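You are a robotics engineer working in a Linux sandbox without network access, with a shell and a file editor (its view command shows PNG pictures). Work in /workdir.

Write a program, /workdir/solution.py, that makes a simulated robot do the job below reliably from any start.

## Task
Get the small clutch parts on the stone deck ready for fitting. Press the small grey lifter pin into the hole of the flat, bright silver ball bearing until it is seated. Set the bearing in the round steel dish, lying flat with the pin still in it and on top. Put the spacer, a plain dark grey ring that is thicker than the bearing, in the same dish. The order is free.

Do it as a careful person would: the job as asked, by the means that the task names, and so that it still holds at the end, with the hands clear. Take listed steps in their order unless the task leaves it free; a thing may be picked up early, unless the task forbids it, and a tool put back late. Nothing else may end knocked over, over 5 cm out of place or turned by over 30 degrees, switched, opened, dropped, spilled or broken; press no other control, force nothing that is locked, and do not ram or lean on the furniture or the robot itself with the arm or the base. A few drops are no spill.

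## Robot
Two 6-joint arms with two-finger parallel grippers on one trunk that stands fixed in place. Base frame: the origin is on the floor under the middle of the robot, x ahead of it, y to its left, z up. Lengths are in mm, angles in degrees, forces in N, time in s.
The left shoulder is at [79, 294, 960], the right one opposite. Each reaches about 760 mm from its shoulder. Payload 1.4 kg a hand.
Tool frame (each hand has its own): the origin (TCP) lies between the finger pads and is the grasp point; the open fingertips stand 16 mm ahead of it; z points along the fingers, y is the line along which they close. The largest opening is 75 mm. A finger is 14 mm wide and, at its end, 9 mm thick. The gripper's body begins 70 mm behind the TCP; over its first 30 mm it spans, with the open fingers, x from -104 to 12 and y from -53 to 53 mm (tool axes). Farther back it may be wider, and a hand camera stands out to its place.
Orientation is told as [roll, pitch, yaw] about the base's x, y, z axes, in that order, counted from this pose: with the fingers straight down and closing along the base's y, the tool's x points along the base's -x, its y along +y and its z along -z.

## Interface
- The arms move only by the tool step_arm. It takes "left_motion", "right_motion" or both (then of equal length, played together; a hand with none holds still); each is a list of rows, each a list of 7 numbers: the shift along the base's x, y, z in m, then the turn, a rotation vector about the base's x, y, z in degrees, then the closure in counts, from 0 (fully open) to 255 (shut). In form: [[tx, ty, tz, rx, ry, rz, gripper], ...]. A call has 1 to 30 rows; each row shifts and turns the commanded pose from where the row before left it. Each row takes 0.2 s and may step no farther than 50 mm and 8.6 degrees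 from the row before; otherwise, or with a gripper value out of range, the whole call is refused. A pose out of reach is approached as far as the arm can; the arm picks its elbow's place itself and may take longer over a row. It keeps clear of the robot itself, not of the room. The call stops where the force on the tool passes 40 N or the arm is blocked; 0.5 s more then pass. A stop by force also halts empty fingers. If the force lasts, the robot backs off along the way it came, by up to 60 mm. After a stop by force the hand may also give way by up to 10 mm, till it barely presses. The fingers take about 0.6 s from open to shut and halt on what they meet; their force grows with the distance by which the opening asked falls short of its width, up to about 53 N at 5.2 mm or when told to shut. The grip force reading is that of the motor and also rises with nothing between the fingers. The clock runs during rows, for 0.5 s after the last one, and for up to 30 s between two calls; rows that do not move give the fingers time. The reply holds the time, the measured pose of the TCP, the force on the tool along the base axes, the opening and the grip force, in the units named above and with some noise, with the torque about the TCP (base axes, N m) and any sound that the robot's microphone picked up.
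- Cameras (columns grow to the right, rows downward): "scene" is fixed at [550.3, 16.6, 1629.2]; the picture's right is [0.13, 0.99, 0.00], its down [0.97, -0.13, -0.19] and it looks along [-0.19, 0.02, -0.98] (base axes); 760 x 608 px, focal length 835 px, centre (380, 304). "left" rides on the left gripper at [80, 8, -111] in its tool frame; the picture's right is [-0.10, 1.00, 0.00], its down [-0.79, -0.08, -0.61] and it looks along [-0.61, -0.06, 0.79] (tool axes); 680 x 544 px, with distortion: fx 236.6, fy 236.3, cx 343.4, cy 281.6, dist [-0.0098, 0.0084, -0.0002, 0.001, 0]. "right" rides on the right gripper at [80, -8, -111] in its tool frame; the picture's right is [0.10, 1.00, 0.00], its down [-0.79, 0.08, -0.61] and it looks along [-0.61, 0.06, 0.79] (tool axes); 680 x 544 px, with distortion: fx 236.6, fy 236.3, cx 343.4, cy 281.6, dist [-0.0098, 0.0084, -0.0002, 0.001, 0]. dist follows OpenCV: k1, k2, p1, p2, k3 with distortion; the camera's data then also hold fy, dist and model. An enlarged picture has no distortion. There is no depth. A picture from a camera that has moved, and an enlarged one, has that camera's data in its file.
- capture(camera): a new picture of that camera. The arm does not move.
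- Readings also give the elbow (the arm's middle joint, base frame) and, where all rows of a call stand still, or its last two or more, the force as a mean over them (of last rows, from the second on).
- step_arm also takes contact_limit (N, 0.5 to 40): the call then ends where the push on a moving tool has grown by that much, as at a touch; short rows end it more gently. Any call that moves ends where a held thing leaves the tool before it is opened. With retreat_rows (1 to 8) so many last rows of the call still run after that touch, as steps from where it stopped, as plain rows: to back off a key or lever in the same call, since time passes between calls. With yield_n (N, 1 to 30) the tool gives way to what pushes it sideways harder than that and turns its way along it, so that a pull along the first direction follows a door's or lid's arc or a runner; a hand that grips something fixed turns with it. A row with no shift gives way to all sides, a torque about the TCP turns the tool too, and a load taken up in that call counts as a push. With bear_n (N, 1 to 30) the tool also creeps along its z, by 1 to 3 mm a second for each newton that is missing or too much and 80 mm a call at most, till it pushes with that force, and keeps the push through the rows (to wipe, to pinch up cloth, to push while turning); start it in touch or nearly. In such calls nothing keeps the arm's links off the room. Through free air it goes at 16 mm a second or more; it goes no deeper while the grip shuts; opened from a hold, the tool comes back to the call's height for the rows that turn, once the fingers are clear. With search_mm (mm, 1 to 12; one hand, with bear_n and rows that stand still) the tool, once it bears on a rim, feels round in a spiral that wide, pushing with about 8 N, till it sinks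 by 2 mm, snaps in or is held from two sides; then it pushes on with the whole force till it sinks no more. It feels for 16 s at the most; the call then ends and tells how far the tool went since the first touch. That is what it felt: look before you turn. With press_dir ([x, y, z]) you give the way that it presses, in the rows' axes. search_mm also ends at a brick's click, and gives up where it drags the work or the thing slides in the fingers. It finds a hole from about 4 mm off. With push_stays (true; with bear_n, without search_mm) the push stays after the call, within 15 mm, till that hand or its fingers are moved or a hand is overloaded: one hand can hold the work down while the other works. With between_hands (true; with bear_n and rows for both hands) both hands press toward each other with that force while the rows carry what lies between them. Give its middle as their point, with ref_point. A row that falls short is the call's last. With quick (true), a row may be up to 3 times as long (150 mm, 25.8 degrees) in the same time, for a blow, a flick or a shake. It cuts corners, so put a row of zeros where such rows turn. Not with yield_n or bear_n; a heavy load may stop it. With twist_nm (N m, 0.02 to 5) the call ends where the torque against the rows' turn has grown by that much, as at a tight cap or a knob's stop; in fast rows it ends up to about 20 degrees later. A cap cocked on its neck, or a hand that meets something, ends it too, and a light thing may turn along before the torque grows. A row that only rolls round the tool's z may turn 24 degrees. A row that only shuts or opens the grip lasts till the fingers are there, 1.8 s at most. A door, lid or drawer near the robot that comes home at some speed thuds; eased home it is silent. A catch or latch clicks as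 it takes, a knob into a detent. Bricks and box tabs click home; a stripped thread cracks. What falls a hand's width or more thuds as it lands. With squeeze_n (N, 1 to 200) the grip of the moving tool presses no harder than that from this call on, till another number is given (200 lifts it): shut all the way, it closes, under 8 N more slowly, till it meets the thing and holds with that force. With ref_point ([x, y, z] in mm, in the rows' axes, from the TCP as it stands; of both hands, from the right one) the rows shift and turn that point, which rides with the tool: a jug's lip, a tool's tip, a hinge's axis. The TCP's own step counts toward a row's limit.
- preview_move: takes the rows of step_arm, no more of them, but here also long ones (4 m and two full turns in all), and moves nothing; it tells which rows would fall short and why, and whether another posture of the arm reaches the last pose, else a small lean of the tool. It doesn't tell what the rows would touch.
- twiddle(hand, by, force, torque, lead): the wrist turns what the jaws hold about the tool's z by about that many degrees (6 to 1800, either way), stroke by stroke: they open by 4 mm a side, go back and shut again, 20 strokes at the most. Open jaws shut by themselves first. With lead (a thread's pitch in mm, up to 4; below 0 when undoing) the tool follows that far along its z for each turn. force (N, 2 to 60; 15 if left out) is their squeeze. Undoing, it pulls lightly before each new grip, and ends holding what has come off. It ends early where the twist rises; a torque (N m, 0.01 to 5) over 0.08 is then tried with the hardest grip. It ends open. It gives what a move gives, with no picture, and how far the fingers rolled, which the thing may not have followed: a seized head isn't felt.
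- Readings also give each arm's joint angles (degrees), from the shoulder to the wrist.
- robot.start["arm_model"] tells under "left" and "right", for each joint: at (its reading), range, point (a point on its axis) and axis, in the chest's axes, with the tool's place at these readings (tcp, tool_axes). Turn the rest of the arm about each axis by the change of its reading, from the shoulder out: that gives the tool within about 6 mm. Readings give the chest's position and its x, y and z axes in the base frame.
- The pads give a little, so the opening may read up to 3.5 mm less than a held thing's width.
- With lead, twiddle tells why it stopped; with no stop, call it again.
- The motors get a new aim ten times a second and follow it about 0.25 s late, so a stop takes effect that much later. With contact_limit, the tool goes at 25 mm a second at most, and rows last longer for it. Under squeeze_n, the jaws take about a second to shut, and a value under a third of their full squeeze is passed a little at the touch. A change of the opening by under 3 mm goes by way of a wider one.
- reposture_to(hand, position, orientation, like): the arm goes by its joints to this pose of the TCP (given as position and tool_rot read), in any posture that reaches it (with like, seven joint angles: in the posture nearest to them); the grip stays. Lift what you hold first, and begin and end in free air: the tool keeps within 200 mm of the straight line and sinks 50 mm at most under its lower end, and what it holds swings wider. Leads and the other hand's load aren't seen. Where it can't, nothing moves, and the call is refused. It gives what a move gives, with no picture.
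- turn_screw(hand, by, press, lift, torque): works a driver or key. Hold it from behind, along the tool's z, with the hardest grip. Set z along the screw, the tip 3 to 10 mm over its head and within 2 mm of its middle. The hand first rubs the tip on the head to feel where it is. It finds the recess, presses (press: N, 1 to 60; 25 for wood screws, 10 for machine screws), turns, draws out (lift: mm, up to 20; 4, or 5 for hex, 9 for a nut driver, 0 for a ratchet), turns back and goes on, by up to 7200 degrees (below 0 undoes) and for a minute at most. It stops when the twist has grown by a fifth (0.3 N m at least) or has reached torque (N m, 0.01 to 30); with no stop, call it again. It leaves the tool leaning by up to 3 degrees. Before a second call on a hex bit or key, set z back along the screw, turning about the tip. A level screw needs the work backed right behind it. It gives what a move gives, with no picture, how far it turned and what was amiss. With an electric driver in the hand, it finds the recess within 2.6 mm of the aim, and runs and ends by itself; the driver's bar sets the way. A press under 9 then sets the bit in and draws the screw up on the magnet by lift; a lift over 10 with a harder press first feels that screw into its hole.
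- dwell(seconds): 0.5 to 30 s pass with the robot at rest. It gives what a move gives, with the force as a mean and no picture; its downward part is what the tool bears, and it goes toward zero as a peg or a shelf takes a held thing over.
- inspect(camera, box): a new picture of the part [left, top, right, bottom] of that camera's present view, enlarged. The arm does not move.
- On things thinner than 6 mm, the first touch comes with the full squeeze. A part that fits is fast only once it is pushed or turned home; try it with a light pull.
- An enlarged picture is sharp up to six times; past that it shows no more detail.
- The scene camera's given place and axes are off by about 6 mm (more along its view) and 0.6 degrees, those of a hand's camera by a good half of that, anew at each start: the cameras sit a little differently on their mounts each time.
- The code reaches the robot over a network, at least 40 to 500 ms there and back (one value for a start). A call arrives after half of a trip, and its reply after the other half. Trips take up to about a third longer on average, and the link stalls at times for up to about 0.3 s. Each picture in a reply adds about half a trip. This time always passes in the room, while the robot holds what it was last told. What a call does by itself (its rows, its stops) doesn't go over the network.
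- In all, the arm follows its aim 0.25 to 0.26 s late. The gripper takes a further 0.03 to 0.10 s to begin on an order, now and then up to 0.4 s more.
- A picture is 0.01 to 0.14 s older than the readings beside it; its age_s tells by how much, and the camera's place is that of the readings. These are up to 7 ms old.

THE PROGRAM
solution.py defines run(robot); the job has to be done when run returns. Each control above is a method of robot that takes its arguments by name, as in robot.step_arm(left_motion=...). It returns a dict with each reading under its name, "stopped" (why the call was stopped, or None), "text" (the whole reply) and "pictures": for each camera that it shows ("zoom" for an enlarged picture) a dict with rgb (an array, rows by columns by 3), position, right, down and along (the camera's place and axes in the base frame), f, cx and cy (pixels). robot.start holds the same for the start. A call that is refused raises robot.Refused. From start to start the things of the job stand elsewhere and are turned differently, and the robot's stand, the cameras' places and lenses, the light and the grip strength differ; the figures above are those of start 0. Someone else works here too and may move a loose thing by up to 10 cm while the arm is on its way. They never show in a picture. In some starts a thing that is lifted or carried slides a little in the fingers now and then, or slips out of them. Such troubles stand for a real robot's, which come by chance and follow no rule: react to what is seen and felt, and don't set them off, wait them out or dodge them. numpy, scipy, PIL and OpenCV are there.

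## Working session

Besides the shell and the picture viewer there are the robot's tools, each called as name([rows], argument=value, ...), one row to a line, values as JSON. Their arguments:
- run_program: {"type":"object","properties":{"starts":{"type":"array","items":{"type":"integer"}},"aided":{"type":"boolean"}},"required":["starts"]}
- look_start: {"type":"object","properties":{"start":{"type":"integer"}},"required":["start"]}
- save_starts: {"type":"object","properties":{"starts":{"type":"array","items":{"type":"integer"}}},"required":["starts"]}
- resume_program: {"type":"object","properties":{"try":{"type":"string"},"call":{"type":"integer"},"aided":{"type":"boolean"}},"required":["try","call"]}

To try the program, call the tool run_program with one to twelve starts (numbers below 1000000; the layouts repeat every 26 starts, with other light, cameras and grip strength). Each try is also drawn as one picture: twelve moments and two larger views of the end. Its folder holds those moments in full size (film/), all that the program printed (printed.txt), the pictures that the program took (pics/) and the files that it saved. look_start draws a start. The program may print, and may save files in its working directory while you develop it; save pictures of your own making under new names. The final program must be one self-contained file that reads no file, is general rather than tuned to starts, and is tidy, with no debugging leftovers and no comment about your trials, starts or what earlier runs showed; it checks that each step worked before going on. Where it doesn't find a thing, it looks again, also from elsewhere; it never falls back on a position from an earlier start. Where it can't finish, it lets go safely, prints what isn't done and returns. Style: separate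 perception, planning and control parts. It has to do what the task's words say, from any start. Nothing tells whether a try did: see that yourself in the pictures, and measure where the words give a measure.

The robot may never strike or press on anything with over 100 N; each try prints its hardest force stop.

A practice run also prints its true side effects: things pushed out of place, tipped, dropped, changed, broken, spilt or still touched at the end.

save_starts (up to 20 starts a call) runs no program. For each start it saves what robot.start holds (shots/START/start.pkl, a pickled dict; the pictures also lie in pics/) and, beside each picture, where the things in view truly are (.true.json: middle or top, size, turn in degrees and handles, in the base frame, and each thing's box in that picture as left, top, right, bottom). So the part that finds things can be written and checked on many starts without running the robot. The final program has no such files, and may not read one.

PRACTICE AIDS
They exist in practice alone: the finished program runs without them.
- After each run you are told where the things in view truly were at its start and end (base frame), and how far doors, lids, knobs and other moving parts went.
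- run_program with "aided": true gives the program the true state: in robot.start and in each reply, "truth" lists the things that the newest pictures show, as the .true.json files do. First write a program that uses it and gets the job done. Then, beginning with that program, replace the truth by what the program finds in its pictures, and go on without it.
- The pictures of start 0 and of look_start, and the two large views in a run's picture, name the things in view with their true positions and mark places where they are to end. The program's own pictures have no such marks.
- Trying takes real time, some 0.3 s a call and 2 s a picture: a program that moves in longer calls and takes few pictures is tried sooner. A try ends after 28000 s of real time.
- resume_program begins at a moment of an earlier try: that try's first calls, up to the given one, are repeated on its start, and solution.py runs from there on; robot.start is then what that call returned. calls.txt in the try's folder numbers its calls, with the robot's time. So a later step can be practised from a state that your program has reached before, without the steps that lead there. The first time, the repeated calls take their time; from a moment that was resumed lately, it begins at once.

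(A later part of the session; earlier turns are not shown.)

View /workdir/runs/046_start219/film.png

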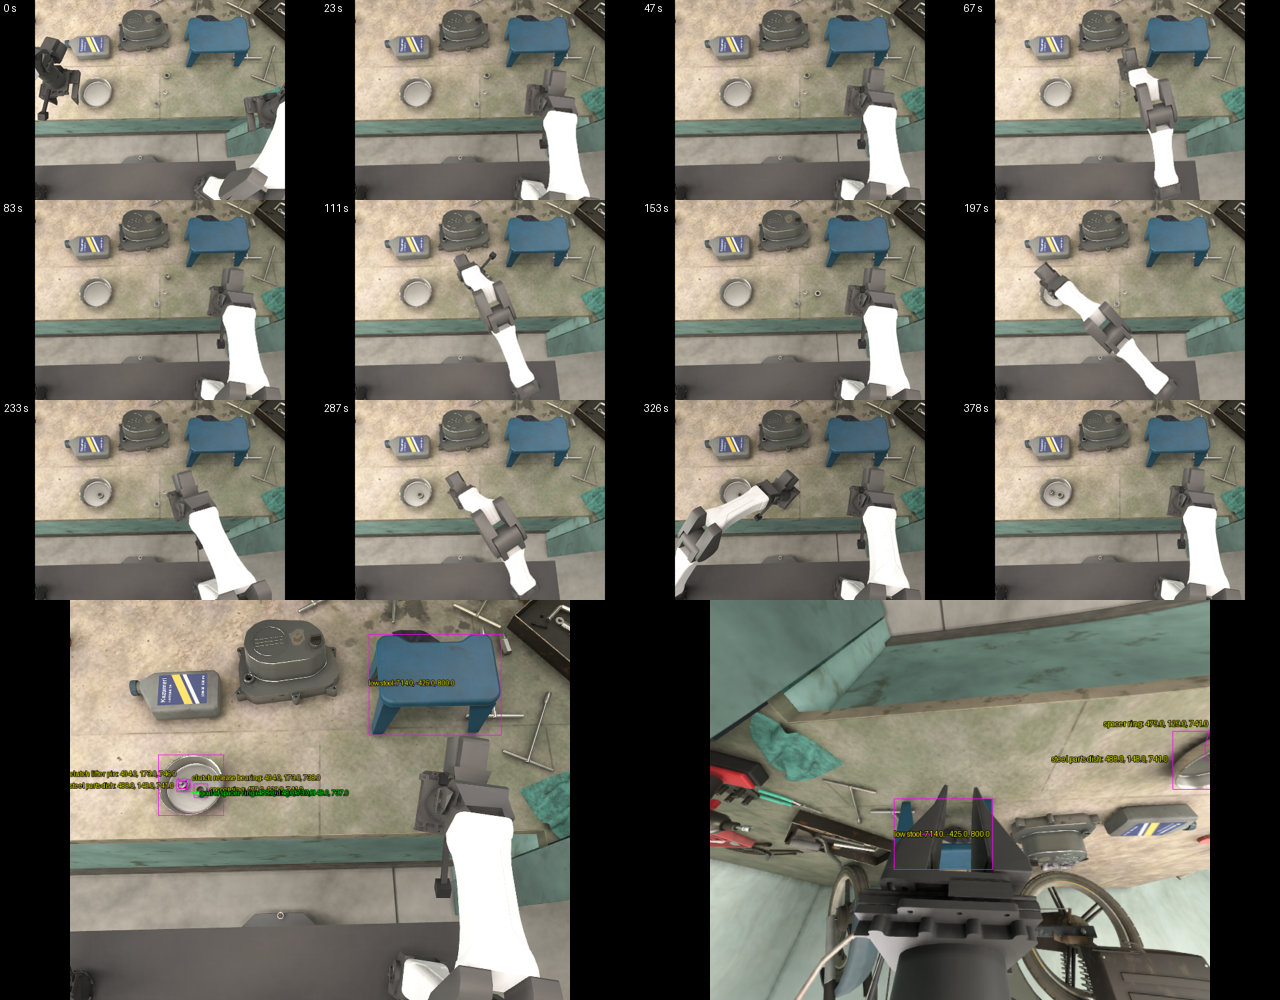

